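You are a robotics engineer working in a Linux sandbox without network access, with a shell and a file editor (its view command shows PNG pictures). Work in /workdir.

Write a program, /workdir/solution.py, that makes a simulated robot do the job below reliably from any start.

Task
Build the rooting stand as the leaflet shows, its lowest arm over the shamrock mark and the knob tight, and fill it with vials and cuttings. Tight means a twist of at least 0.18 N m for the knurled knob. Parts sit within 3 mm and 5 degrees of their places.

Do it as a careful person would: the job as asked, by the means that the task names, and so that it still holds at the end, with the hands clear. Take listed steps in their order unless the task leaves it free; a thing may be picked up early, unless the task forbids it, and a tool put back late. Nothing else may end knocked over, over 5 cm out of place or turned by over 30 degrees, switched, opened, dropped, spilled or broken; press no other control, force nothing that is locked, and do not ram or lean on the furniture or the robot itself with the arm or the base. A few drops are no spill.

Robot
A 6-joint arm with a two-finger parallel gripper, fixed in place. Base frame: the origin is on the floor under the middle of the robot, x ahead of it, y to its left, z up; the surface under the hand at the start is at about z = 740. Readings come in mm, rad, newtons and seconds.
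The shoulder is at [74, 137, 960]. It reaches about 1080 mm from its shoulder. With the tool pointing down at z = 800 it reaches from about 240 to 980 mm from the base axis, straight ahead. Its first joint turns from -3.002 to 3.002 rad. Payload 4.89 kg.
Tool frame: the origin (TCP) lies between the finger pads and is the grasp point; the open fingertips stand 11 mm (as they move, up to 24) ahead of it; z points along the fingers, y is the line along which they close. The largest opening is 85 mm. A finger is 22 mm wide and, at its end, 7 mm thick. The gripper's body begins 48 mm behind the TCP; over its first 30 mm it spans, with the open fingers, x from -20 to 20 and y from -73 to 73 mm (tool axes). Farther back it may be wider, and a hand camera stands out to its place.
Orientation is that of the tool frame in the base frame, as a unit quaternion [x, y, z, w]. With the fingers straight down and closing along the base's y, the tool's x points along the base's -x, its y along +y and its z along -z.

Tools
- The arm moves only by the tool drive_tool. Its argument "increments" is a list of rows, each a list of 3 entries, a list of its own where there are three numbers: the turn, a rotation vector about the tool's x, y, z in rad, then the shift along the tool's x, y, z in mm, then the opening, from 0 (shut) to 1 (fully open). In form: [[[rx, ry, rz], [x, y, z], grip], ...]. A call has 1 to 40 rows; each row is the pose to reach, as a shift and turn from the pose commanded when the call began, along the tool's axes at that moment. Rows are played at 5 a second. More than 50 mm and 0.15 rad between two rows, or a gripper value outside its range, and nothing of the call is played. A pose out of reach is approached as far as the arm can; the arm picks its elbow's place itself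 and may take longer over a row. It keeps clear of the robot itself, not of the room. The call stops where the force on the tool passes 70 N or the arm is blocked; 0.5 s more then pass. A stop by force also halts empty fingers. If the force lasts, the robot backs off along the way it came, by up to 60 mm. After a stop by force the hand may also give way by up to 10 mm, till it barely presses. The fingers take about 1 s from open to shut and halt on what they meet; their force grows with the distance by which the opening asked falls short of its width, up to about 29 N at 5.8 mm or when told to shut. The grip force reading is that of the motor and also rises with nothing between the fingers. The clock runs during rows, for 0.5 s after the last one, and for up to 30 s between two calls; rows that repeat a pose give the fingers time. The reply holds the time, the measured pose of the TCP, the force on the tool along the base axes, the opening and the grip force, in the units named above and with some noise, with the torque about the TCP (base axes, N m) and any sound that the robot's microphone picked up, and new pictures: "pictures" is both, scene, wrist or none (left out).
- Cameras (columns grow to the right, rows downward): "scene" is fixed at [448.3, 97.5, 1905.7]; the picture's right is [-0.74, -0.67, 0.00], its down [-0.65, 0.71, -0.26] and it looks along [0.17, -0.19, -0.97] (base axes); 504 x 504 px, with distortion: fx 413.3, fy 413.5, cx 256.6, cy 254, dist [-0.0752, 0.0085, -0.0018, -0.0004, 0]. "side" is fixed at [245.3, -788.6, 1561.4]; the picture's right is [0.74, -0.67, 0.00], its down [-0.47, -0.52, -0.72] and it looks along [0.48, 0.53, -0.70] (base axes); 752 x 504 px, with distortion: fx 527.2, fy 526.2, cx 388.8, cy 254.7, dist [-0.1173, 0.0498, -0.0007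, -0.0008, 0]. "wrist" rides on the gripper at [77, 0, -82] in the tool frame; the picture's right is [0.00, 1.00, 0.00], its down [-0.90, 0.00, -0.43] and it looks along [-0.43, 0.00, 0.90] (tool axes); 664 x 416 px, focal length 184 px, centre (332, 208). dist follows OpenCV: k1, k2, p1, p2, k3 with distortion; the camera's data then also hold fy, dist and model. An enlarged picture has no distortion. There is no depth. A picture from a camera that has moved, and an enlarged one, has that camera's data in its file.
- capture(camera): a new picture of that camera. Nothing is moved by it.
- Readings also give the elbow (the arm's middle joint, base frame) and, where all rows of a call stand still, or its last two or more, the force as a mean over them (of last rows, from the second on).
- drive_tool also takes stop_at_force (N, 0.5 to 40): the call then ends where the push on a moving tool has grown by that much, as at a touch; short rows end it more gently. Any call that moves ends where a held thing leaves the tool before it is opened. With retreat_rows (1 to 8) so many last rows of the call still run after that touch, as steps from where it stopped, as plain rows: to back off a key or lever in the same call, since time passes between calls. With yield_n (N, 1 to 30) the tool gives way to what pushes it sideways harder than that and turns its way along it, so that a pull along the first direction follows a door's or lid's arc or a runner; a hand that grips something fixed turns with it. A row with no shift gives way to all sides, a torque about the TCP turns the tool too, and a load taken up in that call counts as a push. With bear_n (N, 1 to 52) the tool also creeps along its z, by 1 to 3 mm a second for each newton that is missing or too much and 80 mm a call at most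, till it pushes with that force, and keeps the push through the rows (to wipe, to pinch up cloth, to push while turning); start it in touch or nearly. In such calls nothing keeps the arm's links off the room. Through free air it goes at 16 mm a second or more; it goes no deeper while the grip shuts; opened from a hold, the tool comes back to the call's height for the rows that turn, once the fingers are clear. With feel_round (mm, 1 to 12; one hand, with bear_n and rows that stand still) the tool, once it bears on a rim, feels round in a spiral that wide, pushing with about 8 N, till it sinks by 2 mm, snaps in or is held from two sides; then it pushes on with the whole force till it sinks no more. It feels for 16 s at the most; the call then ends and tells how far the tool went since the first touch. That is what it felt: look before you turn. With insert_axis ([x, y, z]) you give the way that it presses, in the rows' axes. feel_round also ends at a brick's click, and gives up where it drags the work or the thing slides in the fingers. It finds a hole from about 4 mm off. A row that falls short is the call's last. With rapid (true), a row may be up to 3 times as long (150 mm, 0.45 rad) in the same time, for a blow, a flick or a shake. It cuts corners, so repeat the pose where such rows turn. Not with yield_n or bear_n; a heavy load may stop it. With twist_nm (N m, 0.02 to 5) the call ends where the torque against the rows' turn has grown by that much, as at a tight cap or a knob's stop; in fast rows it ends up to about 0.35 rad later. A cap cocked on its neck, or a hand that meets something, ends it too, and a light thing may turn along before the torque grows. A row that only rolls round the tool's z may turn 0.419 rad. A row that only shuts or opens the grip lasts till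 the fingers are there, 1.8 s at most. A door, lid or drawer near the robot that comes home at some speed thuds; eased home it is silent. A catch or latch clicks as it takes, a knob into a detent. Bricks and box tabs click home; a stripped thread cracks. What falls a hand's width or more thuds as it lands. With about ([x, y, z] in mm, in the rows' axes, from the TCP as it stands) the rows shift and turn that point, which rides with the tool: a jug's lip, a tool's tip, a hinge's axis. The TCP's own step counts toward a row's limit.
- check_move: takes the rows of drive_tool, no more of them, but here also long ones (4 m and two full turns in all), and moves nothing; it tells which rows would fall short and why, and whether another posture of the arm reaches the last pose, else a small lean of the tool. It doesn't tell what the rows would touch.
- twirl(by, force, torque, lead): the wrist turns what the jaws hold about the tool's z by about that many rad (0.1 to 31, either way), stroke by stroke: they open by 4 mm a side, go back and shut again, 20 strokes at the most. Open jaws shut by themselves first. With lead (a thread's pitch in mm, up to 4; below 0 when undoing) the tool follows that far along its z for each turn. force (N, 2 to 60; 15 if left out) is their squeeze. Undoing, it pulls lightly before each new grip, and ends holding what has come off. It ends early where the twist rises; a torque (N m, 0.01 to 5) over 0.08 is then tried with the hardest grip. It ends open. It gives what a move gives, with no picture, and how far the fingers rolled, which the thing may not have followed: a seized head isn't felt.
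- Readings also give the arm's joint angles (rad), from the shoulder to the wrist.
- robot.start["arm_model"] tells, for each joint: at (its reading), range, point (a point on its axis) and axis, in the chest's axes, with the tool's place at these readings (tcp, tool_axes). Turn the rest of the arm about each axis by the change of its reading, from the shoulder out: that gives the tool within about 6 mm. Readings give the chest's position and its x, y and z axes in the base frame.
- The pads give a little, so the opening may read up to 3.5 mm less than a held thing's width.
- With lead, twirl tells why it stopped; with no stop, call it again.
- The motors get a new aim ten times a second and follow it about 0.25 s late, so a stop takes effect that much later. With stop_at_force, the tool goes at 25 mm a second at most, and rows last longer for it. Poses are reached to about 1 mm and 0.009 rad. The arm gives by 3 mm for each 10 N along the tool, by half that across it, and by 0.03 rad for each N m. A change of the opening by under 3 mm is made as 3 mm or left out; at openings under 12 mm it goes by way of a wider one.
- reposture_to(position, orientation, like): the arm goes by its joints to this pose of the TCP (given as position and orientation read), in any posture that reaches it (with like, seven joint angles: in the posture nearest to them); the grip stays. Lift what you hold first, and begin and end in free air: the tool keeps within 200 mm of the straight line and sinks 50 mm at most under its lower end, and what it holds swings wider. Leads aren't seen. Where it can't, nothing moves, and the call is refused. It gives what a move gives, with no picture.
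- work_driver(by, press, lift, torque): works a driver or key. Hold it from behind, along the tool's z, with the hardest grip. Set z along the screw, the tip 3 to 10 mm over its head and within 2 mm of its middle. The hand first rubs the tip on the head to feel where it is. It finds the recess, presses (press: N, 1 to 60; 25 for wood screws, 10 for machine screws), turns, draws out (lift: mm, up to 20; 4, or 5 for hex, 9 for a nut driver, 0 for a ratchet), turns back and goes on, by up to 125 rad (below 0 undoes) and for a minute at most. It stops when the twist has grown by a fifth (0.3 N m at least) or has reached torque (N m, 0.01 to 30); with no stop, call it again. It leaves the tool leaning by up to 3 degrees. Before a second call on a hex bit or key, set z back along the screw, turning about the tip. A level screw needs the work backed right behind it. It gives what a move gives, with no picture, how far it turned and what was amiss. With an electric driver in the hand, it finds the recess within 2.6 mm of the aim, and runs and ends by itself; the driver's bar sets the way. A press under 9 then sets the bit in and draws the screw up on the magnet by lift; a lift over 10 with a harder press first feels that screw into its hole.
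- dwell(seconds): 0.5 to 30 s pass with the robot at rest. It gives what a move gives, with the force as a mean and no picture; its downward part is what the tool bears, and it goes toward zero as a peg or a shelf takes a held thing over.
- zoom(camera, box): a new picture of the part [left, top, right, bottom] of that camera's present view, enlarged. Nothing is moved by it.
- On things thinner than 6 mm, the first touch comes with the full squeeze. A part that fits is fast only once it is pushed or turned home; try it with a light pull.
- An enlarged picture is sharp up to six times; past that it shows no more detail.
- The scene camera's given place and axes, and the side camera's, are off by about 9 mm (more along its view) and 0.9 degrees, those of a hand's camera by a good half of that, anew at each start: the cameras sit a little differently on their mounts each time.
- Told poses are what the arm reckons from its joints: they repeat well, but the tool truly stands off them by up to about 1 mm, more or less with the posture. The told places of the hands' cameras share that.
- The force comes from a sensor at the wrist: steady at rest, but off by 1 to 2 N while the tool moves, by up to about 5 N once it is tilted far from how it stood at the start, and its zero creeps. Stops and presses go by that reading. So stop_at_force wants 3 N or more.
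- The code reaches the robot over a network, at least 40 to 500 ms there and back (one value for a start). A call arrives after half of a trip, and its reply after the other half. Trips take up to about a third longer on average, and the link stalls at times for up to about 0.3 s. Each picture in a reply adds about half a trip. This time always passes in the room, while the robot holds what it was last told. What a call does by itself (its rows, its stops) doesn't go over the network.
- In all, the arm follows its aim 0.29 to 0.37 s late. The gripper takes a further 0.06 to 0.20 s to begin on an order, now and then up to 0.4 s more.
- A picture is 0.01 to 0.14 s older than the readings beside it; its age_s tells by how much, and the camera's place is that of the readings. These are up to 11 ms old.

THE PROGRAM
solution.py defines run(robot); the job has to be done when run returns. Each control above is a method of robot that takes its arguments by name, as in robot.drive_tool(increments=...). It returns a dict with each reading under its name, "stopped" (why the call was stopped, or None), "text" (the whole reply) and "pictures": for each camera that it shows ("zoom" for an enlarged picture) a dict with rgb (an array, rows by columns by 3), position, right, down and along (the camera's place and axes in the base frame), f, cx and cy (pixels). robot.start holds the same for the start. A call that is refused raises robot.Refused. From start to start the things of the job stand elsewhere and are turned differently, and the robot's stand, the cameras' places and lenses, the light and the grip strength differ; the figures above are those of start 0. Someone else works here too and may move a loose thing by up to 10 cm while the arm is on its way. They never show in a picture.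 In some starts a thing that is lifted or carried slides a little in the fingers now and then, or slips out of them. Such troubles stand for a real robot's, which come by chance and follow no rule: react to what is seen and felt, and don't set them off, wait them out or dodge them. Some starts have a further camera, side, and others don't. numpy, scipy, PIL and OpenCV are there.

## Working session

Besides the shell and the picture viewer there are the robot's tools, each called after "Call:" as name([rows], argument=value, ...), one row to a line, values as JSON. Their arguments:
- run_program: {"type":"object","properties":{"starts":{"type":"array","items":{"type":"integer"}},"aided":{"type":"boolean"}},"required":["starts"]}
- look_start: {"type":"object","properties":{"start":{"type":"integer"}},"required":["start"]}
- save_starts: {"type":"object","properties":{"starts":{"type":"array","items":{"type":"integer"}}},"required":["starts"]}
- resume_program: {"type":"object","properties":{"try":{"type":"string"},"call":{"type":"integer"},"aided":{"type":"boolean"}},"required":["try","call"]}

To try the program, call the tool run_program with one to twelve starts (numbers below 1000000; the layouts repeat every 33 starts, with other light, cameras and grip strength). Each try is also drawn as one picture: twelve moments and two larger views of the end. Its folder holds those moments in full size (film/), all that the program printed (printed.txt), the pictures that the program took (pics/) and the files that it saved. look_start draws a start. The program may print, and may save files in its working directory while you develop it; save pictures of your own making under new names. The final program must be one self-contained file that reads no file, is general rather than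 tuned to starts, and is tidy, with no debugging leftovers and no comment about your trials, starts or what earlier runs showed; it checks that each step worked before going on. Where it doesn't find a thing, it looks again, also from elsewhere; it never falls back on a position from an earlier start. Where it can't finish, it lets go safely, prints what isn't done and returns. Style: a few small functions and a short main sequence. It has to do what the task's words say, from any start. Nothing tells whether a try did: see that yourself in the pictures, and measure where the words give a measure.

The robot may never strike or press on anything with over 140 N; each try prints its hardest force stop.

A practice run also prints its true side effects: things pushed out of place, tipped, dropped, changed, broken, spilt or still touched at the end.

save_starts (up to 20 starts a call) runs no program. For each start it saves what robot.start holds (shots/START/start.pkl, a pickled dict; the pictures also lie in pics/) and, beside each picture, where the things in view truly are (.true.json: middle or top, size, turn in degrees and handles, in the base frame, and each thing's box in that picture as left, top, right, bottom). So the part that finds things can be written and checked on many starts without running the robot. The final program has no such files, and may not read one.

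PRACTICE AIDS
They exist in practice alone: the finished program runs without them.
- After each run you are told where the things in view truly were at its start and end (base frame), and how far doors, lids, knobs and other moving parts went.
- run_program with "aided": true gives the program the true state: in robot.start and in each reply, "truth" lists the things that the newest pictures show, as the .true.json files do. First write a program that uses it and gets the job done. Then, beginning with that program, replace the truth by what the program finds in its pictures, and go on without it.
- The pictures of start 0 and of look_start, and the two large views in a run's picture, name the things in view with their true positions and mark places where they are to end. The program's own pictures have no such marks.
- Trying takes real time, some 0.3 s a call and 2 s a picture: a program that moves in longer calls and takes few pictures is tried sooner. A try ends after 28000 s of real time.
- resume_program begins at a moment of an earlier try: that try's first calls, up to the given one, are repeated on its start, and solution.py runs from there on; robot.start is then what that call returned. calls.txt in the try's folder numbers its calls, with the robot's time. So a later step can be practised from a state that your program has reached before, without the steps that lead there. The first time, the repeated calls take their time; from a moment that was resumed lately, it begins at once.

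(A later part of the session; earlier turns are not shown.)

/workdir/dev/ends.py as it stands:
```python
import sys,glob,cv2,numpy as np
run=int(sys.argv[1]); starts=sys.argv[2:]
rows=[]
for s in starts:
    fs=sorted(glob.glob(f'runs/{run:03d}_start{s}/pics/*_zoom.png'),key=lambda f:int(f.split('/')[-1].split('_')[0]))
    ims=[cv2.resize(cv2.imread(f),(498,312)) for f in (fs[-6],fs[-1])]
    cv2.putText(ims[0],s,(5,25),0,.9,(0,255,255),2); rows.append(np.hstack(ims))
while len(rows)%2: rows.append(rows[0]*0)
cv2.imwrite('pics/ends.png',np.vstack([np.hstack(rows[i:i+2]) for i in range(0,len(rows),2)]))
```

View /workdir/pics/ends.png

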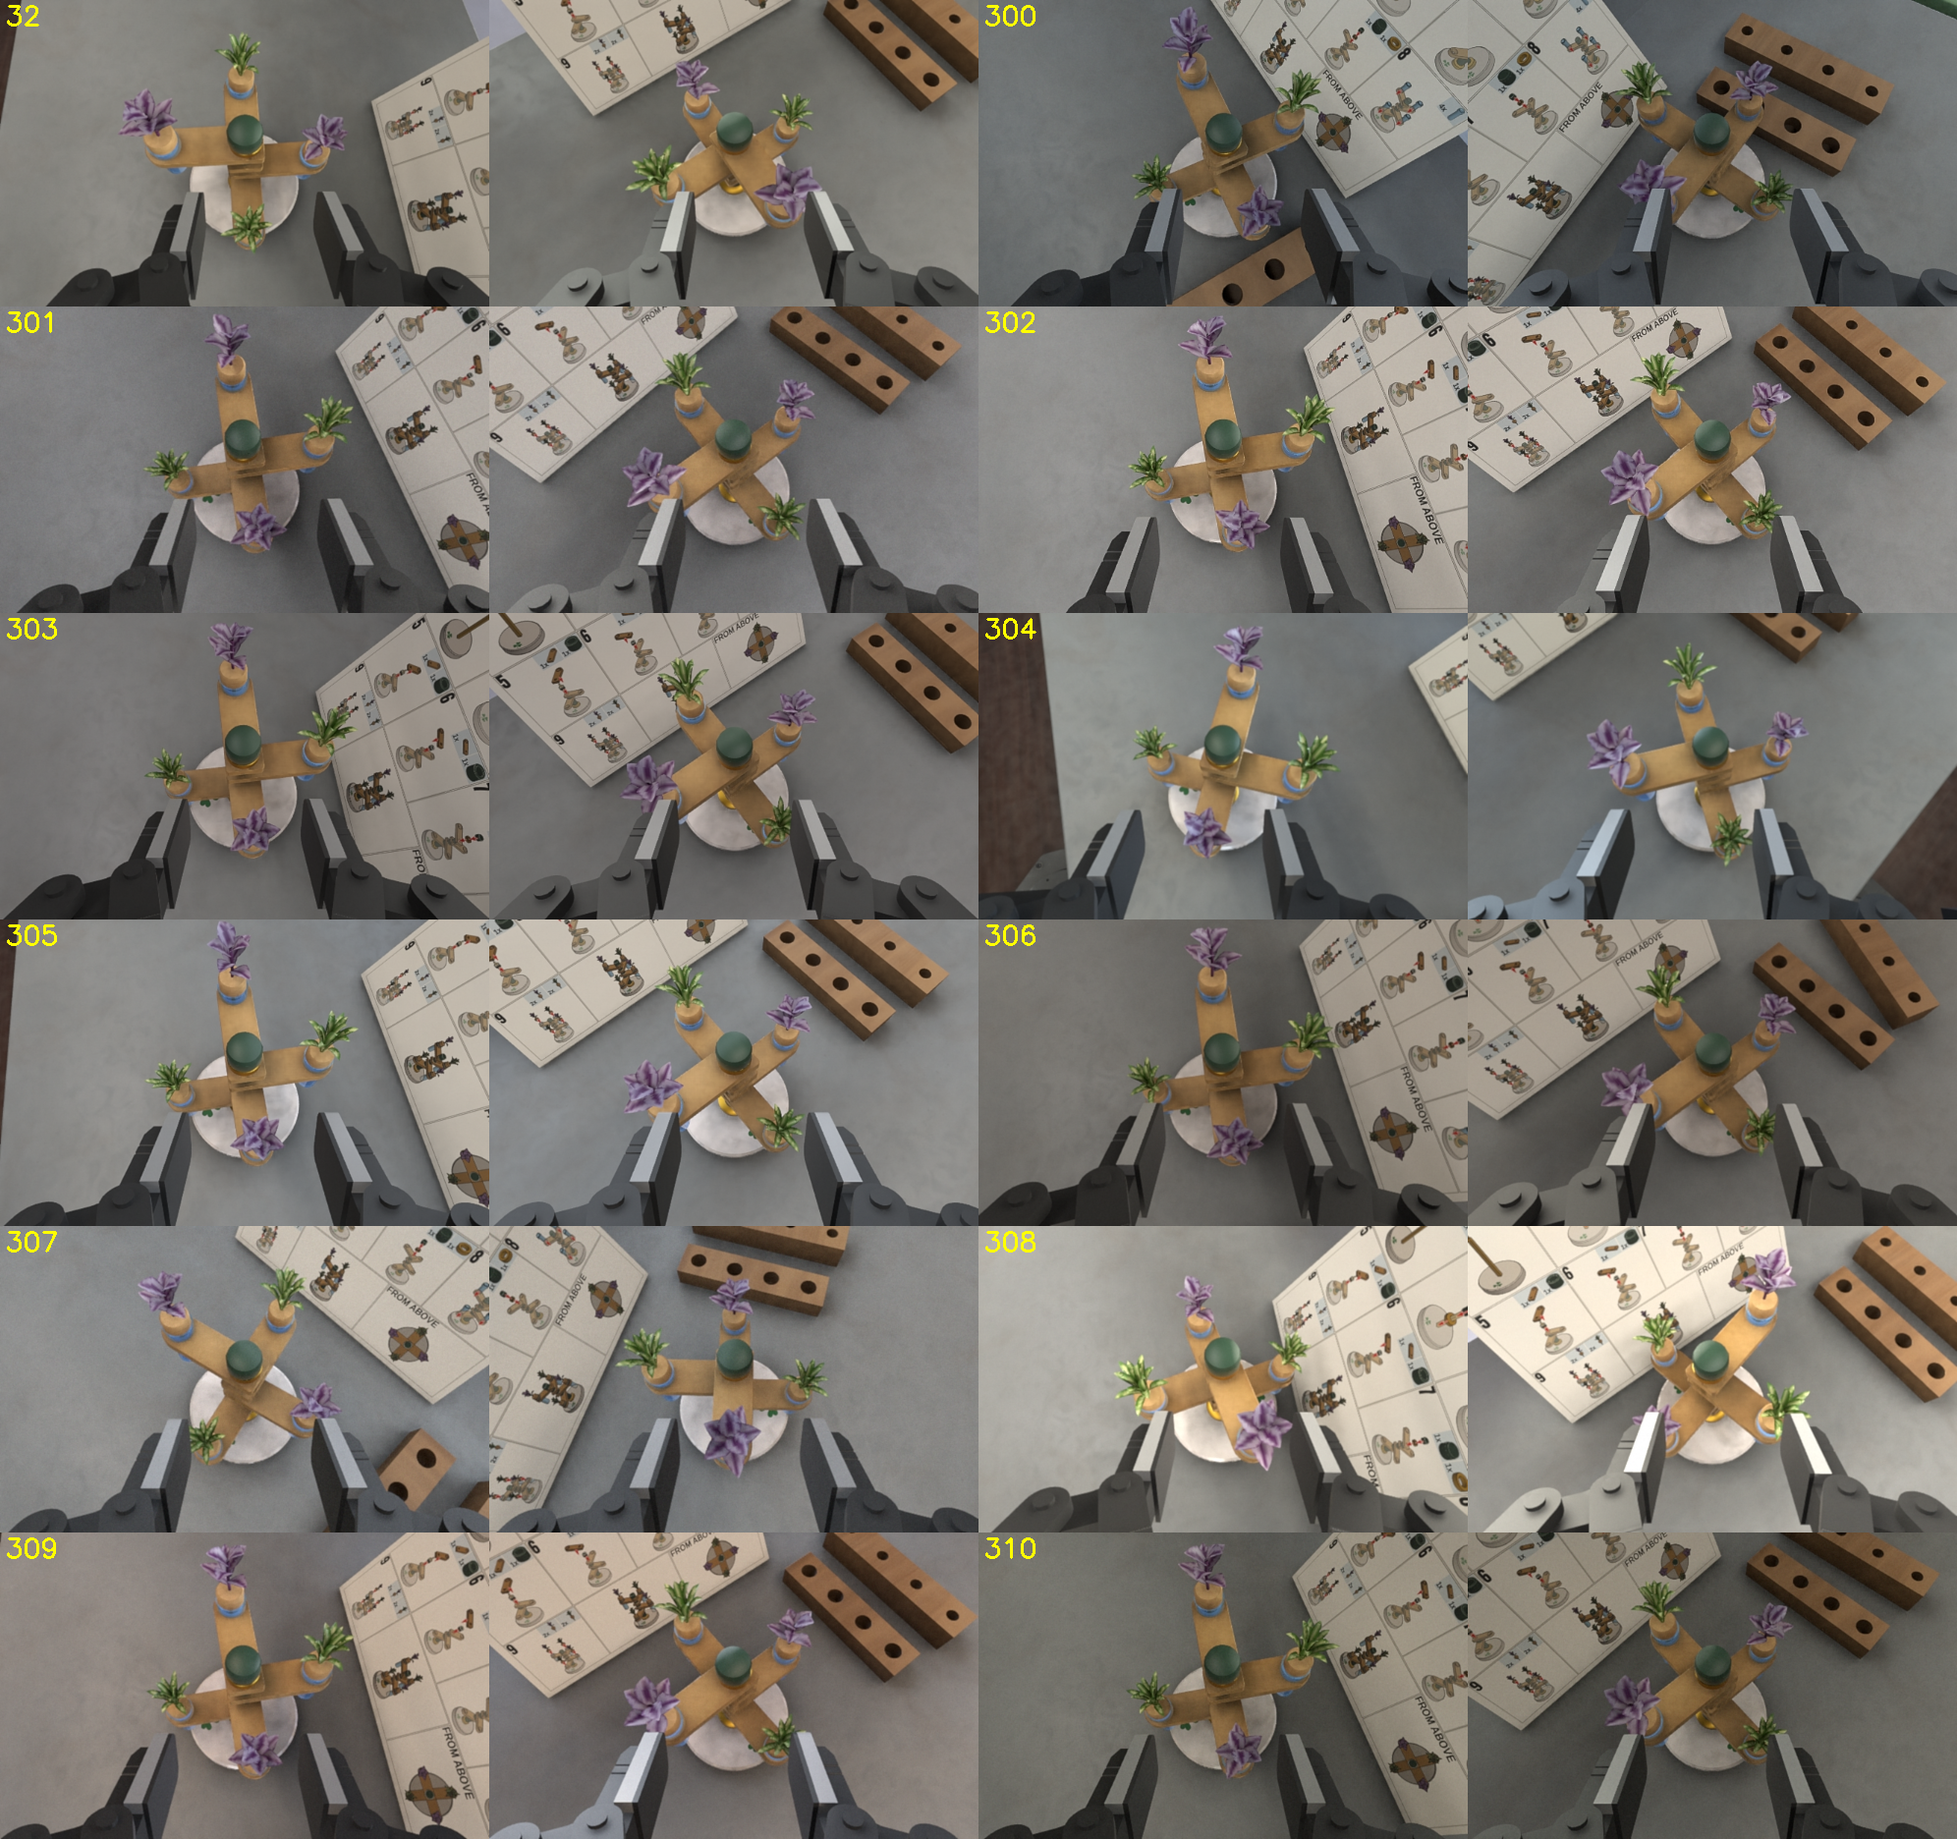

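Call:
run_program(starts=[311,312,313,314,315,316,317,318,319,320,321])

```text
start 311: the program ran to its end; ended at 1525 s after 606 calls; force stops 0; side effects: none; picture: runs/070_start311/film.png
truly, at the start (base frame, mm): marble foot middle [735.0, -323.0, 838.0], turned -126.0 degrees; foot collar middle [648.0, -157.0, 746.0], turned -54.0 degrees; long sleeve middle [903.0, 104.0, 760.0], turned -61.0 degrees; oak arm middle [736.0, -76.0, 746.0], turned -122.0 degrees; spacer ring middle [916.0, -214.0, 748.0], turned -149.0 degrees; oak arm middle [870.0, 6.0, 746.0], turned 122.0 degrees; spacer ring middle [784.0, 84.0, 748.0], turned -38.0 degrees; oak arm middle [977.0, -84.0, 746.0], turned 175.0 degrees; spacer ring middle [546.0, -69.0, 748.0], turned -67.0 degrees; oak arm middle [1087.0, -296.0, 746.0], turned -45.0 degrees; top washer middle [798.0, -196.0, 744.0], turned 180.0 degrees; blue vial middle [573.0, -566.0, 776.0], turned -146.0 degrees; spider plantlet middle [435.0, -418.0, 773.0], turned 62.0 degrees; blue vial middle [362.0, -589.0, 776.0], turned 73.0 degrees; purple cutting middle [277.0, -413.0, 757.0], turned -50.0 degrees; blue vial middle [628.0, -228.0, 776.0], turned -134.0 degrees
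truly, at the end (base frame, mm): marble foot middle [736.0, -323.0, 838.0], turned -126.0 degrees; foot collar middle [735.0, -323.0, 772.0], turned 165.0 degrees; long sleeve middle [735.0, -323.0, 798.0], turned -83.0 degrees; oak arm middle [705.0, -301.0, 824.0], turned 144.0 degrees; spacer ring middle [736.0, -323.0, 866.0], turned -165.0 degrees; oak arm middle [714.0, -353.0, 852.0], turned -126.0 degrees; spacer ring middle [736.0, -323.0, 894.0], turned -40.0 degrees; oak arm middle [758.0, -293.0, 908.0], turned 53.0 degrees; spacer ring middle [736.0, -323.0, 838.0], turned 7.0 degrees; oak arm middle [766.0, -345.0, 880.0], turned -36.0 degrees; top washer middle [736.0, -322.0, 918.0], turned 162.0 degrees; blue vial middle [693.0, -383.0, 834.0], turned 168.0 degrees; spider plantlet middle [673.0, -278.0, 858.0], turned 26.0 degrees; blue vial middle [797.0, -367.0, 862.0], turned 111.0 degrees; purple cutting middle [691.0, -385.0, 886.0], turned -139.0 degrees; blue vial middle [781.0, -263.0, 890.0], turned -152.0 degrees
The knob is tightened with 0.26 N m.
The stand is built and filled.

start 312: the program ran to its end; ended at 1593 s after 589 calls; force stops 0; side effects: none; picture: runs/070_start312/film.png
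truly, at the start (base frame, mm): marble foot middle [617.0, 104.0, 838.0], turned -88.0 degrees; foot collar middle [493.0, 93.0, 746.0], turned -37.0 degrees; long sleeve middle [583.0, 394.0, 760.0], turned -138.0 degrees; oak arm middle [467.0, 244.0, 746.0], turned 100.0 degrees; spacer ring middle [653.0, 564.0, 748.0], turned -118.0 degrees; oak arm middle [588.0, 286.0, 746.0], turned 3.0 degrees; spacer ring middle [371.0, 244.0, 748.0], turned 172.0 degrees; oak arm middle [953.0, 421.0, 746.0], turned 63.0 degrees; spacer ring middle [733.0, 116.0, 748.0], turned -94.0 degrees; oak arm middle [786.0, 475.0, 746.0], turned -161.0 degrees; top washer middle [579.0, 454.0, 744.0], turned 96.0 degrees; blue vial middle [838.0, -166.0, 776.0], turned 148.0 degrees; spider plantlet middle [326.0, -61.0, 753.0], turned 99.0 degrees; blue vial middle [409.0, -249.0, 776.0], turned 63.0 degrees; purple cutting middle [732.0, 75.0, 756.0], turned 29.0 degrees; blue vial middle [763.0, -345.0, 776.0], turned 134.0 degrees
truly, at the end (base frame, mm): marble foot middle [617.0, 103.0, 838.0], turned -88.0 degrees; foot collar middle [617.0, 104.0, 772.0], turned -11.0 degrees; long sleeve middle [617.0, 104.0, 798.0], turned -124.0 degrees; oak arm middle [580.0, 102.0, 824.0], turned -178.0 degrees; spacer ring middle [617.0, 104.0, 866.0], turned -119.0 degrees; oak arm middle [618.0, 66.0, 852.0], turned -88.0 degrees; spacer ring middle [617.0, 103.0, 838.0], turned 145.0 degrees; oak arm middle [616.0, 141.0, 908.0], turned 92.0 degrees; spacer ring middle [617.0, 104.0, 894.0], turned -93.0 degrees; oak arm middle [655.0, 105.0, 880.0], turned 1.0 degrees; top washer middle [618.0, 103.0, 918.0], turned 70.0 degrees; blue vial middle [692.0, 105.0, 862.0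], turned -154.0 degrees; spider plantlet middle [541.0, 103.0, 858.0], turned -34.0 degrees; blue vial middle [614.0, 179.0, 890.0], turned 36.0 degrees; purple cutting middle [612.0, 177.0, 942.0], turned -146.0 degrees; blue vial middle [542.0, 100.0, 806.0], turned -179.0 degrees
The knob is tightened with 0.29 N m.
The stand is built and filled.

start 313: the program ran to its end; ended at 1380 s after 528 calls; force stops 0; side effects: none; picture: runs/070_start313/film.png
truly, at the start (base frame, mm): marble foot middle [421.0, 553.0, 838.0], turned -40.0 degrees; foot collar middle [137.0, 792.0, 746.0], turned 40.0 degrees; long sleeve middle [493.0, 663.0, 760.0], turned 108.0 degrees; oak arm middle [228.0, 979.0, 746.0], turned -83.0 degrees; spacer ring middle [263.0, 626.0, 748.0], turned -38.0 degrees; oak arm middle [62.0, 910.0, 746.0], turned 3.0 degrees; spacer ring middle [242.0, 532.0, 748.0], turned -56.0 degrees; oak arm middle [324.0, 723.0, 746.0], turned 44.0 degrees; spacer ring middle [160.0, 567.0, 748.0], turned 7.0 degrees; oak arm middle [296.0, 839.0, 746.0], turned -155.0 degrees; top washer middle [215.0, 666.0, 744.0], turned 35.0 degrees; blue vial middle [314.0, 497.0, 776.0], turned -61.0 degrees; spider plantlet middle [464.0, 291.0, 753.0], turned -51.0 degrees; blue vial middle [263.0, 360.0, 776.0], turned -92.0 degrees; purple cutting middle [731.0, 530.0, 757.0], turned -63.0 degrees; blue vial middle [728.0, 486.0, 776.0], turned -115.0 degrees
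truly, at the end (base frame, mm): marble foot middle [421.0, 553.0, 838.0], turned -40.0 degrees; foot collar middle [421.0, 552.0, 772.0], turned 134.0 degrees; long sleeve middle [421.0, 552.0, 798.0], turned 112.0 degrees; oak arm middle [445.0, 581.0, 880.0], turned 50.0 degrees; spacer ring middle [420.0, 553.0, 866.0], turned -39.0 degrees; oak arm middle [392.0, 577.0, 908.0], turned 139.0 degrees; spacer ring middle [420.0, 552.0, 894.0], turned -46.0 degrees; oak arm middle [397.0, 524.0, 824.0], turned -130.0 degrees; spacer ring middle [421.0, 553.0, 838.0], turned -8.0 degrees; oak arm middle [450.0, 529.0, 852.0], turned -40.0 degrees; top washer middle [421.0, 553.0, 918.0], turned 13.0 degrees; blue vial middle [479.0, 505.0, 834.0], turned -70.0 degrees; spider plantlet middle [375.0, 497.0, 858.0], turned -96.0 degrees; blue vial middle [469.0, 610.0, 862.0], turned -93.0 degrees; purple cutting middle [363.0, 599.0, 942.0], turned -122.0 degrees; blue vial middle [373.0, 495.0, 806.0], turned -94.0 degrees
The knob is tightened with 0.28 N m.
The stand is built and filled.

start 314: the program ran to its end; ended at 1297 s after 577 calls; force stops 0; side effects: none; picture: runs/070_start314/film.png
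truly, at the start (base frame, mm): marble foot middle [437.0, 496.0, 838.0], turned -38.0 degrees; foot collar middle [82.0, 629.0, 746.0], turned -48.0 degrees; long sleeve middle [307.0, 785.0, 760.0], turned -62.0 degrees; oak arm middle [277.0, 412.0, 746.0], turned 31.0 degrees; spacer ring middle [283.0, 661.0, 748.0], turned -145.0 degrees; oak arm middle [245.0, 521.0, 746.0], turned -148.0 degrees; spacer ring middle [311.0, 865.0, 748.0], turned 131.0 degrees; oak arm middle [202.0, 806.0, 746.0], turned 80.0 degrees; spacer ring middle [125.0, 713.0, 748.0], turned 98.0 degrees; oak arm middle [402.0, 894.0, 746.0], turned 150.0 degrees; top washer middle [342.0, 641.0, 744.0], turned 166.0 degrees; blue vial middle [488.0, 614.0, 776.0], turned 77.0 degrees; spider plantlet middle [537.0, 341.0, 756.0], turned 85.0 degrees; blue vial middle [849.0, 227.0, 776.0], turned 115.0 degrees; purple cutting middle [454.0, 94.0, 757.0], turned -33.0 degrees; blue vial middle [597.0, 403.0, 776.0], turned -111.0 degrees
truly, at the end (base frame, mm): marble foot middle [437.0, 496.0, 838.0], turned -38.0 degrees; foot collar middle [437.0, 496.0, 772.0], turned -55.0 degrees; long sleeve middle [436.0, 495.0, 798.0], turned 3.0 degrees; oak arm middle [466.0, 473.0, 852.0], turned -38.0 degrees; spacer ring middle [437.0, 496.0, 838.0], turned -131.0 degrees; oak arm middle [414.0, 466.0, 824.0], turned -128.0 degrees; spacer ring middle [436.0, 496.0, 894.0], turned 111.0 degrees; oak arm middle [460.0, 525.0, 880.0], turned 52.0 degrees; spacer ring middle [436.0, 496.0, 866.0], turned 97.0 degrees; oak arm middle [408.0, 519.0, 908.0], turned 141.0 degrees; top washer middle [437.0, 496.0, 918.0], turned 140.0 degrees; blue vial middle [378.0, 543.0, 890.0],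 turned 62.0 degrees; spider plantlet middle [390.0, 434.0, 858.0], turned 115.0 degrees; blue vial middle [391.0, 437.0, 806.0], turned -170.0 degrees; purple cutting middle [375.0, 541.0, 942.0], turned -157.0 degrees; blue vial middle [496.0, 450.0, 834.0], turned -70.0 degrees
The knob is tightened with 0.31 N m.
The stand is built and filled.

start 315: the program ran to its end; ended at 1264 s after 550 calls; force stops 0; side effects: none; picture: runs/070_start315/film.png
truly, at the start (base frame, mm): marble foot middle [515.0, 567.0, 838.0], turned 44.0 degrees; foot collar middle [375.0, 361.0, 746.0], turned 75.0 degrees; long sleeve middle [345.0, 804.0, 760.0], turned -143.0 degrees; oak arm middle [277.0, 629.0, 746.0], turned 73.0 degrees; spacer ring middle [105.0, 875.0, 748.0], turned 30.0 degrees; oak arm middle [191.0, 527.0, 746.0], turned -132.0 degrees; spacer ring middle [307.0, 497.0, 748.0], turned -71.0 degrees; oak arm middle [124.0, 760.0, 746.0], turned -57.0 degrees; spacer ring middle [334.0, 562.0, 748.0], turned -134.0 degrees; oak arm middle [340.0, 949.0, 746.0], turned 77.0 degrees; top washer middle [665.0, 495.0, 744.0], turned -2.0 degrees; blue vial middle [875.0, 273.0, 776.0], turned 34.0 degrees; spider plantlet middle [693.0, 121.0, 754.0], turned 61.0 degrees; blue vial middle [392.0, 463.0, 776.0], turned -13.0 degrees; purple cutting middle [686.0, 521.0, 753.0], turned -125.0 degrees; blue vial middle [674.0, 77.0, 776.0], turned -91.0 degrees
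truly, at the end (base frame, mm): marble foot middle [515.0, 567.0, 838.0], turned 46.0 degrees; foot collar middle [515.0, 566.0, 772.0], turned 85.0 degrees; long sleeve middle [515.0, 567.0, 798.0], turned -91.0 degrees; oak arm middle [541.0, 594.0, 852.0], turned 46.0 degrees; spacer ring middle [515.0, 567.0, 838.0], turned 64.0 degrees; oak arm middle [488.0, 593.0, 880.0], turned 136.0 degrees; spacer ring middle [514.0, 567.0, 866.0], turned -63.0 degrees; oak arm middle [542.0, 541.0, 824.0], turned -44.0 degrees; spacer ring middle [515.0, 566.0, 894.0], turned -130.0 degrees; oak arm middle [489.0, 540.0, 908.0], turned -134.0 degrees; top washer middle [515.0, 567.0, 918.0], turned -9.0 degrees; blue vial middle [569.0, 514.0, 806.0], turned -108.0 degrees; spider plantlet middle [463.0, 618.0, 914.0], turned -141.0 degrees; blue vial middle [460.0, 618.0, 862.0], turned 21.0 degrees; purple cutting middle [464.0, 515.0, 942.0], turned 77.0 degrees; blue vial middle [567.0, 621.0, 834.0], turned -134.0 degrees
The knob is tightened with 0.29 N m.
The stand is built and filled.

start 316: the program ran to its end; ended at 1571 s after 557 calls; force stops 0; side effects: none; picture: runs/070_start316/film.png
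truly, at the start (base frame, mm): marble foot middle [662.0, -449.0, 838.0], turned 3.0 degrees; foot collar middle [804.0, -218.0, 746.0], turned -139.0 degrees; long sleeve middle [767.0, -140.0, 760.0], turned 79.0 degrees; oak arm middle [586.0, -94.0, 746.0], turned -158.0 degrees; spacer ring middle [724.0, 5.0, 748.0], turned 168.0 degrees; oak arm middle [856.0, -89.0, 746.0], turned -59.0 degrees; spacer ring middle [705.0, -258.0, 748.0], turned -87.0 degrees; oak arm middle [1020.0, -312.0, 746.0], turned -99.0 degrees; spacer ring middle [874.0, -263.0, 748.0], turned 54.0 degrees; oak arm middle [954.0, -213.0, 746.0], turned -124.0 degrees; top washer middle [678.0, -199.0, 744.0], turned -36.0 degrees; blue vial middle [502.0, -332.0, 776.0], turned 74.0 degrees; spider plantlet middle [431.0, -468.0, 753.0], turned 145.0 degrees; blue vial middle [541.0, -771.0, 776.0], turned -17.0 degrees; purple cutting middle [217.0, -491.0, 757.0], turned -22.0 degrees; blue vial middle [304.0, -713.0, 776.0], turned 166.0 degrees
truly, at the end (base frame, mm): marble foot middle [662.0, -450.0, 838.0], turned 4.0 degrees; foot collar middle [661.0, -449.0, 772.0], turned -173.0 degrees; long sleeve middle [662.0, -449.0, 798.0], turned 92.0 degrees; oak arm middle [664.0, -487.0, 824.0], turned -86.0 degrees; spacer ring middle [662.0, -449.0, 838.0], turned 162.0 degrees; oak arm middle [699.0, -447.0, 852.0], turned 4.0 degrees; spacer ring middle [662.0, -450.0, 894.0], turned -11.0 degrees; oak arm middle [624.0, -452.0, 908.0], turned -177.0 degrees; spacer ring middle [662.0, -450.0, 866.0], turned 31.0 degrees; oak arm middle [659.0, -412.0, 880.0], turned 94.0 degrees; top washer middle [662.0, -450.0, 918.0], turned -51.0 degrees; blue vial middle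 [588.0, -455.0, 890.0], turned 33.0 degrees; spider plantlet middle [668.0, -522.0, 858.0], turned -75.0 degrees; blue vial middle [667.0, -524.0, 806.0], turned 78.0 degrees; purple cutting middle [737.0, -443.0, 886.0], turned 78.0 degrees; blue vial middle [737.0, -445.0, 834.0], turned 136.0 degrees
The knob is tightened with 0.29 N m.
The stand is built and filled.

start 317: the program ran to its end; ended at 1247 s after 533 calls; force stops 0; side effects: none; picture: runs/070_start317/film.png
truly, at the start (base frame, mm): marble foot middle [621.0, -125.0, 838.0], turned 7.0 degrees; foot collar middle [759.0, -225.0, 746.0], turned 136.0 degrees; long sleeve middle [597.0, 141.0, 760.0], turned -174.0 degrees; oak arm middle [390.0, 53.0, 746.0], turned -75.0 degrees; spacer ring middle [605.0, 37.0, 748.0], turned 133.0 degrees; oak arm middle [846.0, 245.0, 746.0], turned 64.0 degrees; spacer ring middle [675.0, 7.0, 748.0], turned -32.0 degrees; oak arm middle [422.0, 176.0, 746.0], turned -155.0 degrees; spacer ring middle [730.0, 152.0, 748.0], turned -17.0 degrees; oak arm middle [702.0, 326.0, 746.0], turned 150.0 degrees; top washer middle [607.0, 264.0, 744.0], turned -6.0 degrees; blue vial middle [484.0, 50.0, 776.0], turned -2.0 degrees; spider plantlet middle [350.0, -488.0, 753.0], turned -159.0 degrees; blue vial middle [736.0, 7.0, 776.0], turned 13.0 degrees; purple cutting middle [475.0, -385.0, 757.0], turned 31.0 degrees; blue vial middle [801.0, -533.0, 776.0], turned 152.0 degrees
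truly, at the end (base frame, mm): marble foot middle [621.0, -126.0, 838.0], turned 8.0 degrees; foot collar middle [620.0, -126.0, 772.0], turned 172.0 degrees; long sleeve middle [621.0, -126.0, 798.0], turned -177.0 degrees; oak arm middle [583.0, -130.0, 908.0], turned -174.0 degrees; spacer ring middle [621.0, -125.0, 838.0], turned 119.0 degrees; oak arm middle [616.0, -89.0, 880.0], turned 97.0 degrees; spacer ring middle [620.0, -126.0, 894.0], turned -42.0 degrees; oak arm middle [658.0, -121.0, 852.0], turned 7.0 degrees; spacer ring middle [620.0, -126.0, 866.0], turned -54.0 degrees; oak arm middle [625.0, -163.0, 824.0], turned -82.0 degrees; top washer middle [621.0, -126.0, 918.0], turned -60.0 degrees; blue vial middle [611.0, -52.0, 862.0], turned 49.0 degrees; spider plantlet middle [614.0, -52.0, 914.0], turned -156.0 degrees; blue vial middle [694.0, -116.0, 834.0], turned 66.0 degrees; purple cutting middle [696.0, -115.0, 886.0], turned 20.0 degrees; blue vial middle [630.0, -201.0, 806.0], turned -135.0 degrees
The knob is tightened with 0.29 N m.
The stand is built and filled.

start 318: the program ran to its end; ended at 1531 s after 577 calls; force stops 0; side effects: none; picture: runs/070_start318/film.png
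truly, at the start (base frame, mm): marble foot middle [374.0, 636.0, 838.0], turned -142.0 degrees; foot collar middle [339.0, 419.0, 746.0], turned -51.0 degrees; long sleeve middle [500.0, 756.0, 760.0], turned 28.0 degrees; oak arm middle [62.0, 681.0, 746.0], turned 150.0 degrees; spacer ring middle [178.0, 500.0, 748.0], turned -175.0 degrees; oak arm middle [207.0, 769.0, 746.0], turned 123.0 degrees; spacer ring middle [294.0, 775.0, 748.0], turned 95.0 degrees; oak arm middle [164.0, 934.0, 746.0], turned 106.0 degrees; spacer ring middle [587.0, 656.0, 748.0], turned -126.0 degrees; oak arm middle [311.0, 944.0, 746.0], turned 130.0 degrees; top washer middle [219.0, 621.0, 744.0], turned -133.0 degrees; blue vial middle [285.0, 520.0, 776.0], turned 173.0 degrees; spider plantlet middle [716.0, 583.0, 754.0], turned 46.0 degrees; blue vial middle [687.0, 515.0, 776.0], turned -138.0 degrees; purple cutting middle [790.0, 336.0, 757.0], turned 111.0 degrees; blue vial middle [593.0, 244.0, 776.0], turned -124.0 degrees
truly, at the end (base frame, mm): marble foot middle [375.0, 636.0, 838.0], turned -143.0 degrees; foot collar middle [375.0, 637.0, 772.0], turned -95.0 degrees; long sleeve middle [375.0, 637.0, 798.0], turned 11.0 degrees; oak arm middle [353.0, 666.0, 824.0], turned 127.0 degrees; spacer ring middle [376.0, 636.0, 838.0], turned -161.0 degrees; oak arm middle [345.0, 613.0, 852.0], turned -143.0 degrees; spacer ring middle [375.0, 636.0, 894.0], turned 77.0 degrees; oak arm middle [405.0, 658.0, 908.0], turned 35.0 degrees; spacer ring middle [375.0, 636.0, 866.0], turned -120.0 degrees; oak arm middle [398.0, 606.0, 880.0], turned -53.0 degrees; top washer middle [375.0, 636.0, 918.0], turned -127.0 degrees; blue vial middle [420.0, 576.0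, 862.0], turned -173.0 degrees; spider plantlet middle [417.0, 576.0, 914.0], turned 10.0 degrees; blue vial middle [330.0, 695.0, 806.0], turned 117.0 degrees; purple cutting middle [312.0, 589.0, 886.0], turned -168.0 degrees; blue vial middle [315.0, 591.0, 834.0], turned -115.0 degrees
The knob is tightened with 0.34 N m.
The stand is built and filled.

start 319: the program ran to its end; ended at 1490 s after 577 calls; force stops 0; side effects: none; picture: runs/070_start319/film.png
truly, at the start (base frame, mm): marble foot middle [635.0, 80.0, 838.0], turned -90.0 degrees; foot collar middle [488.0, 17.0, 746.0], turned 136.0 degrees; long sleeve middle [671.0, 304.0, 760.0], turned 23.0 degrees; oak arm middle [544.0, 300.0, 746.0], turned -156.0 degrees; spacer ring middle [475.0, 512.0, 748.0], turned 37.0 degrees; oak arm middle [357.0, 360.0, 746.0], turned -152.0 degrees; spacer ring middle [597.0, 595.0, 748.0], turned -29.0 degrees; oak arm middle [667.0, 402.0, 746.0], turned -19.0 degrees; spacer ring middle [687.0, 515.0, 748.0], turned -139.0 degrees; oak arm middle [800.0, 447.0, 746.0], turned 60.0 degrees; top washer middle [755.0, 63.0, 744.0], turned 163.0 degrees; blue vial middle [553.0, -64.0, 776.0], turned -106.0 degrees; spider plantlet middle [358.0, -23.0, 754.0], turned -31.0 degrees; blue vial middle [515.0, 107.0, 776.0], turned -121.0 degrees; purple cutting middle [722.0, 19.0, 756.0], turned -174.0 degrees; blue vial middle [739.0, -314.0, 776.0], turned 88.0 degrees
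truly, at the end (base frame, mm): marble foot middle [635.0, 80.0, 838.0], turned -90.0 degrees; foot collar middle [634.0, 80.0, 772.0], turned 155.0 degrees; long sleeve middle [635.0, 79.0, 798.0], turned 12.0 degrees; oak arm middle [635.0, 118.0, 908.0], turned 89.0 degrees; spacer ring middle [634.0, 80.0, 894.0], turned 31.0 degrees; oak arm middle [597.0, 80.0, 824.0], turned 180.0 degrees; spacer ring middle [635.0, 80.0, 866.0], turned -74.0 degrees; oak arm middle [635.0, 42.0, 852.0], turned -90.0 degrees; spacer ring middle [636.0, 80.0, 838.0], turned -169.0 degrees; oak arm middle [672.0, 80.0, 880.0], turned -1.0 degrees; top washer middle [635.0, 80.0, 918.0], turned -167.0 degrees; blue vial middle [635.0, 6.0, 834.0], turned -124.0 degrees; spider plantlet middle [711.0, 81.0, 914.0], turned -75.0 degrees; blue vial middle [710.0, 79.0, 862.0], turned -103.0 degrees; purple cutting middle [636.0, 158.0, 942.0], turned 61.0 degrees; blue vial middle [560.0, 79.0, 806.0], turned 136.0 degrees
The knob is tightened with 0.26 N m.
The stand is built and filled.

start 320: the program ran to its end; ended at 1369 s after 549 calls; force stops 0; side effects: none; picture: runs/070_start320/film.png
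truly, at the start (base frame, mm): marble foot middle [377.0, 459.0, 838.0], turned 30.0 degrees; foot collar middle [464.0, 660.0, 746.0], turned 156.0 degrees; long sleeve middle [506.0, 606.0, 760.0], turned 84.0 degrees; oak arm middle [24.0, 729.0, 746.0], turned -159.0 degrees; spacer ring middle [489.0, 534.0, 748.0], turned 176.0 degrees; oak arm middle [207.0, 569.0, 746.0], turned -167.0 degrees; spacer ring middle [432.0, 721.0, 748.0], turned 38.0 degrees; oak arm middle [144.0, 782.0, 746.0], turned -34.0 degrees; spacer ring middle [622.0, 560.0, 748.0], turned -31.0 degrees; oak arm middle [332.0, 779.0, 746.0], turned -6.0 degrees; top washer middle [346.0, 659.0, 744.0], turned 8.0 degrees; blue vial middle [314.0, 235.0, 776.0], turned -45.0 degrees; spider plantlet middle [505.0, 148.0, 757.0], turned 86.0 degrees; blue vial middle [484.0, 368.0, 776.0], turned 152.0 degrees; purple cutting middle [762.0, 270.0, 757.0], turned -128.0 degrees; blue vial middle [863.0, 469.0, 776.0], turned 6.0 degrees
truly, at the end (base frame, mm): marble foot middle [377.0, 459.0, 838.0], turned 30.0 degrees; foot collar middle [377.0, 459.0, 772.0], turned 114.0 degrees; long sleeve middle [378.0, 458.0, 798.0], turned 79.0 degrees; oak arm middle [358.0, 491.0, 880.0], turned 120.0 degrees; spacer ring middle [376.0, 459.0, 866.0], turned 173.0 degrees; oak arm middle [409.0, 478.0, 852.0], turned 30.0 degrees; spacer ring middle [377.0, 460.0, 838.0], turned 31.0 degrees; oak arm middle [344.0, 441.0, 908.0], turned -150.0 degrees; spacer ring middle [377.0, 458.0, 894.0], turned -2.0 degrees; oak arm middle [396.0, 427.0, 824.0], turned -60.0 degrees; top washer middle [377.0, 458.0, 918.0], turned 18.0 degrees; blue vial middle [312.0, 421.0, 890.0], turned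 -45.0 degrees; spider plantlet middle [416.0, 392.0, 858.0], turned 142.0 degrees; blue vial middle [442.0, 497.0, 834.0], turned 103.0 degrees; purple cutting middle [444.0, 496.0, 886.0], turned -42.0 degrees; blue vial middle [338.0, 523.0, 862.0], turned -42.0 degrees
The knob is tightened with 0.28 N m.
The stand is built and filled.

start 321: the program ran to its end; ended at 1615 s after 649 calls; force stops 0; side effects: none; picture: runs/070_start321/film.png
truly, at the start (base frame, mm): marble foot middle [623.0, 248.0, 838.0], turned -79.0 degrees; foot collar middle [775.0, 322.0, 746.0], turned 125.0 degrees; long sleeve middle [450.0, 465.0, 760.0], turned 21.0 degrees; oak arm middle [463.0, 687.0, 746.0], turned -128.0 degrees; spacer ring middle [561.0, 620.0, 748.0], turned -144.0 degrees; oak arm middle [690.0, 528.0, 746.0], turned -86.0 degrees; spacer ring middle [764.0, 709.0, 748.0], turned 130.0 degrees; oak arm middle [597.0, 409.0, 746.0], turned -9.0 degrees; spacer ring middle [769.0, 527.0, 748.0], turned 164.0 degrees; oak arm middle [878.0, 564.0, 746.0], turned 116.0 degrees; top washer middle [456.0, 381.0, 744.0], turned -102.0 degrees; blue vial middle [484.0, 252.0, 776.0], turned 162.0 degrees; spider plantlet middle [485.0, -141.0, 791.0], turned -144.0 degrees; blue vial middle [434.0, 113.0, 776.0], turned 49.0 degrees; purple cutting middle [816.0, -100.0, 757.0], turned -140.0 degrees; blue vial middle [487.0, 9.0, 776.0], turned -65.0 degrees
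truly, at the end (base frame, mm): marble foot middle [623.0, 248.0, 838.0], turned -79.0 degrees; foot collar middle [624.0, 248.0, 772.0], turned 77.0 degrees; long sleeve middle [623.0, 248.0, 798.0], turned 4.0 degrees; oak arm middle [661.0, 254.0, 880.0], turned 9.0 degrees; spacer ring middle [623.0, 247.0, 866.0], turned -137.0 degrees; oak arm middle [630.0, 210.0, 852.0], turned -80.0 degrees; spacer ring middle [623.0, 248.0, 894.0], turned 104.0 degrees; oak arm middle [587.0, 240.0, 824.0], turned -169.0 degrees; spacer ring middle [624.0, 247.0, 838.0], turned 177.0 degrees; oak arm middle [616.0, 285.0, 908.0], turned 101.0 degrees; top washer middle [624.0, 248.0, 918.0], turned -107.0 degrees; blue vial middle [636.0, 173.0, 834.0], turned 172.0 degrees; spider plantlet middle [697.0, 263.0, 914.0], turned -56.0 degrees; blue vial middle [609.0, 321.0, 890.0], turned 55.0 degrees; purple cutting middle [636.0, 170.0, 886.0], turned -102.0 degrees; blue vial middle [550.0, 233.0, 806.0], turned -126.0 degrees
The knob is tightened with 0.30 N m.
The stand is built and filled.
```

```bash
cd /workdir && cmp solution.py final_b.py && echo same && python3 dev/ends.py 70 311 312 313 314 315 316 317 318 319 320 321
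```

```text
same
```

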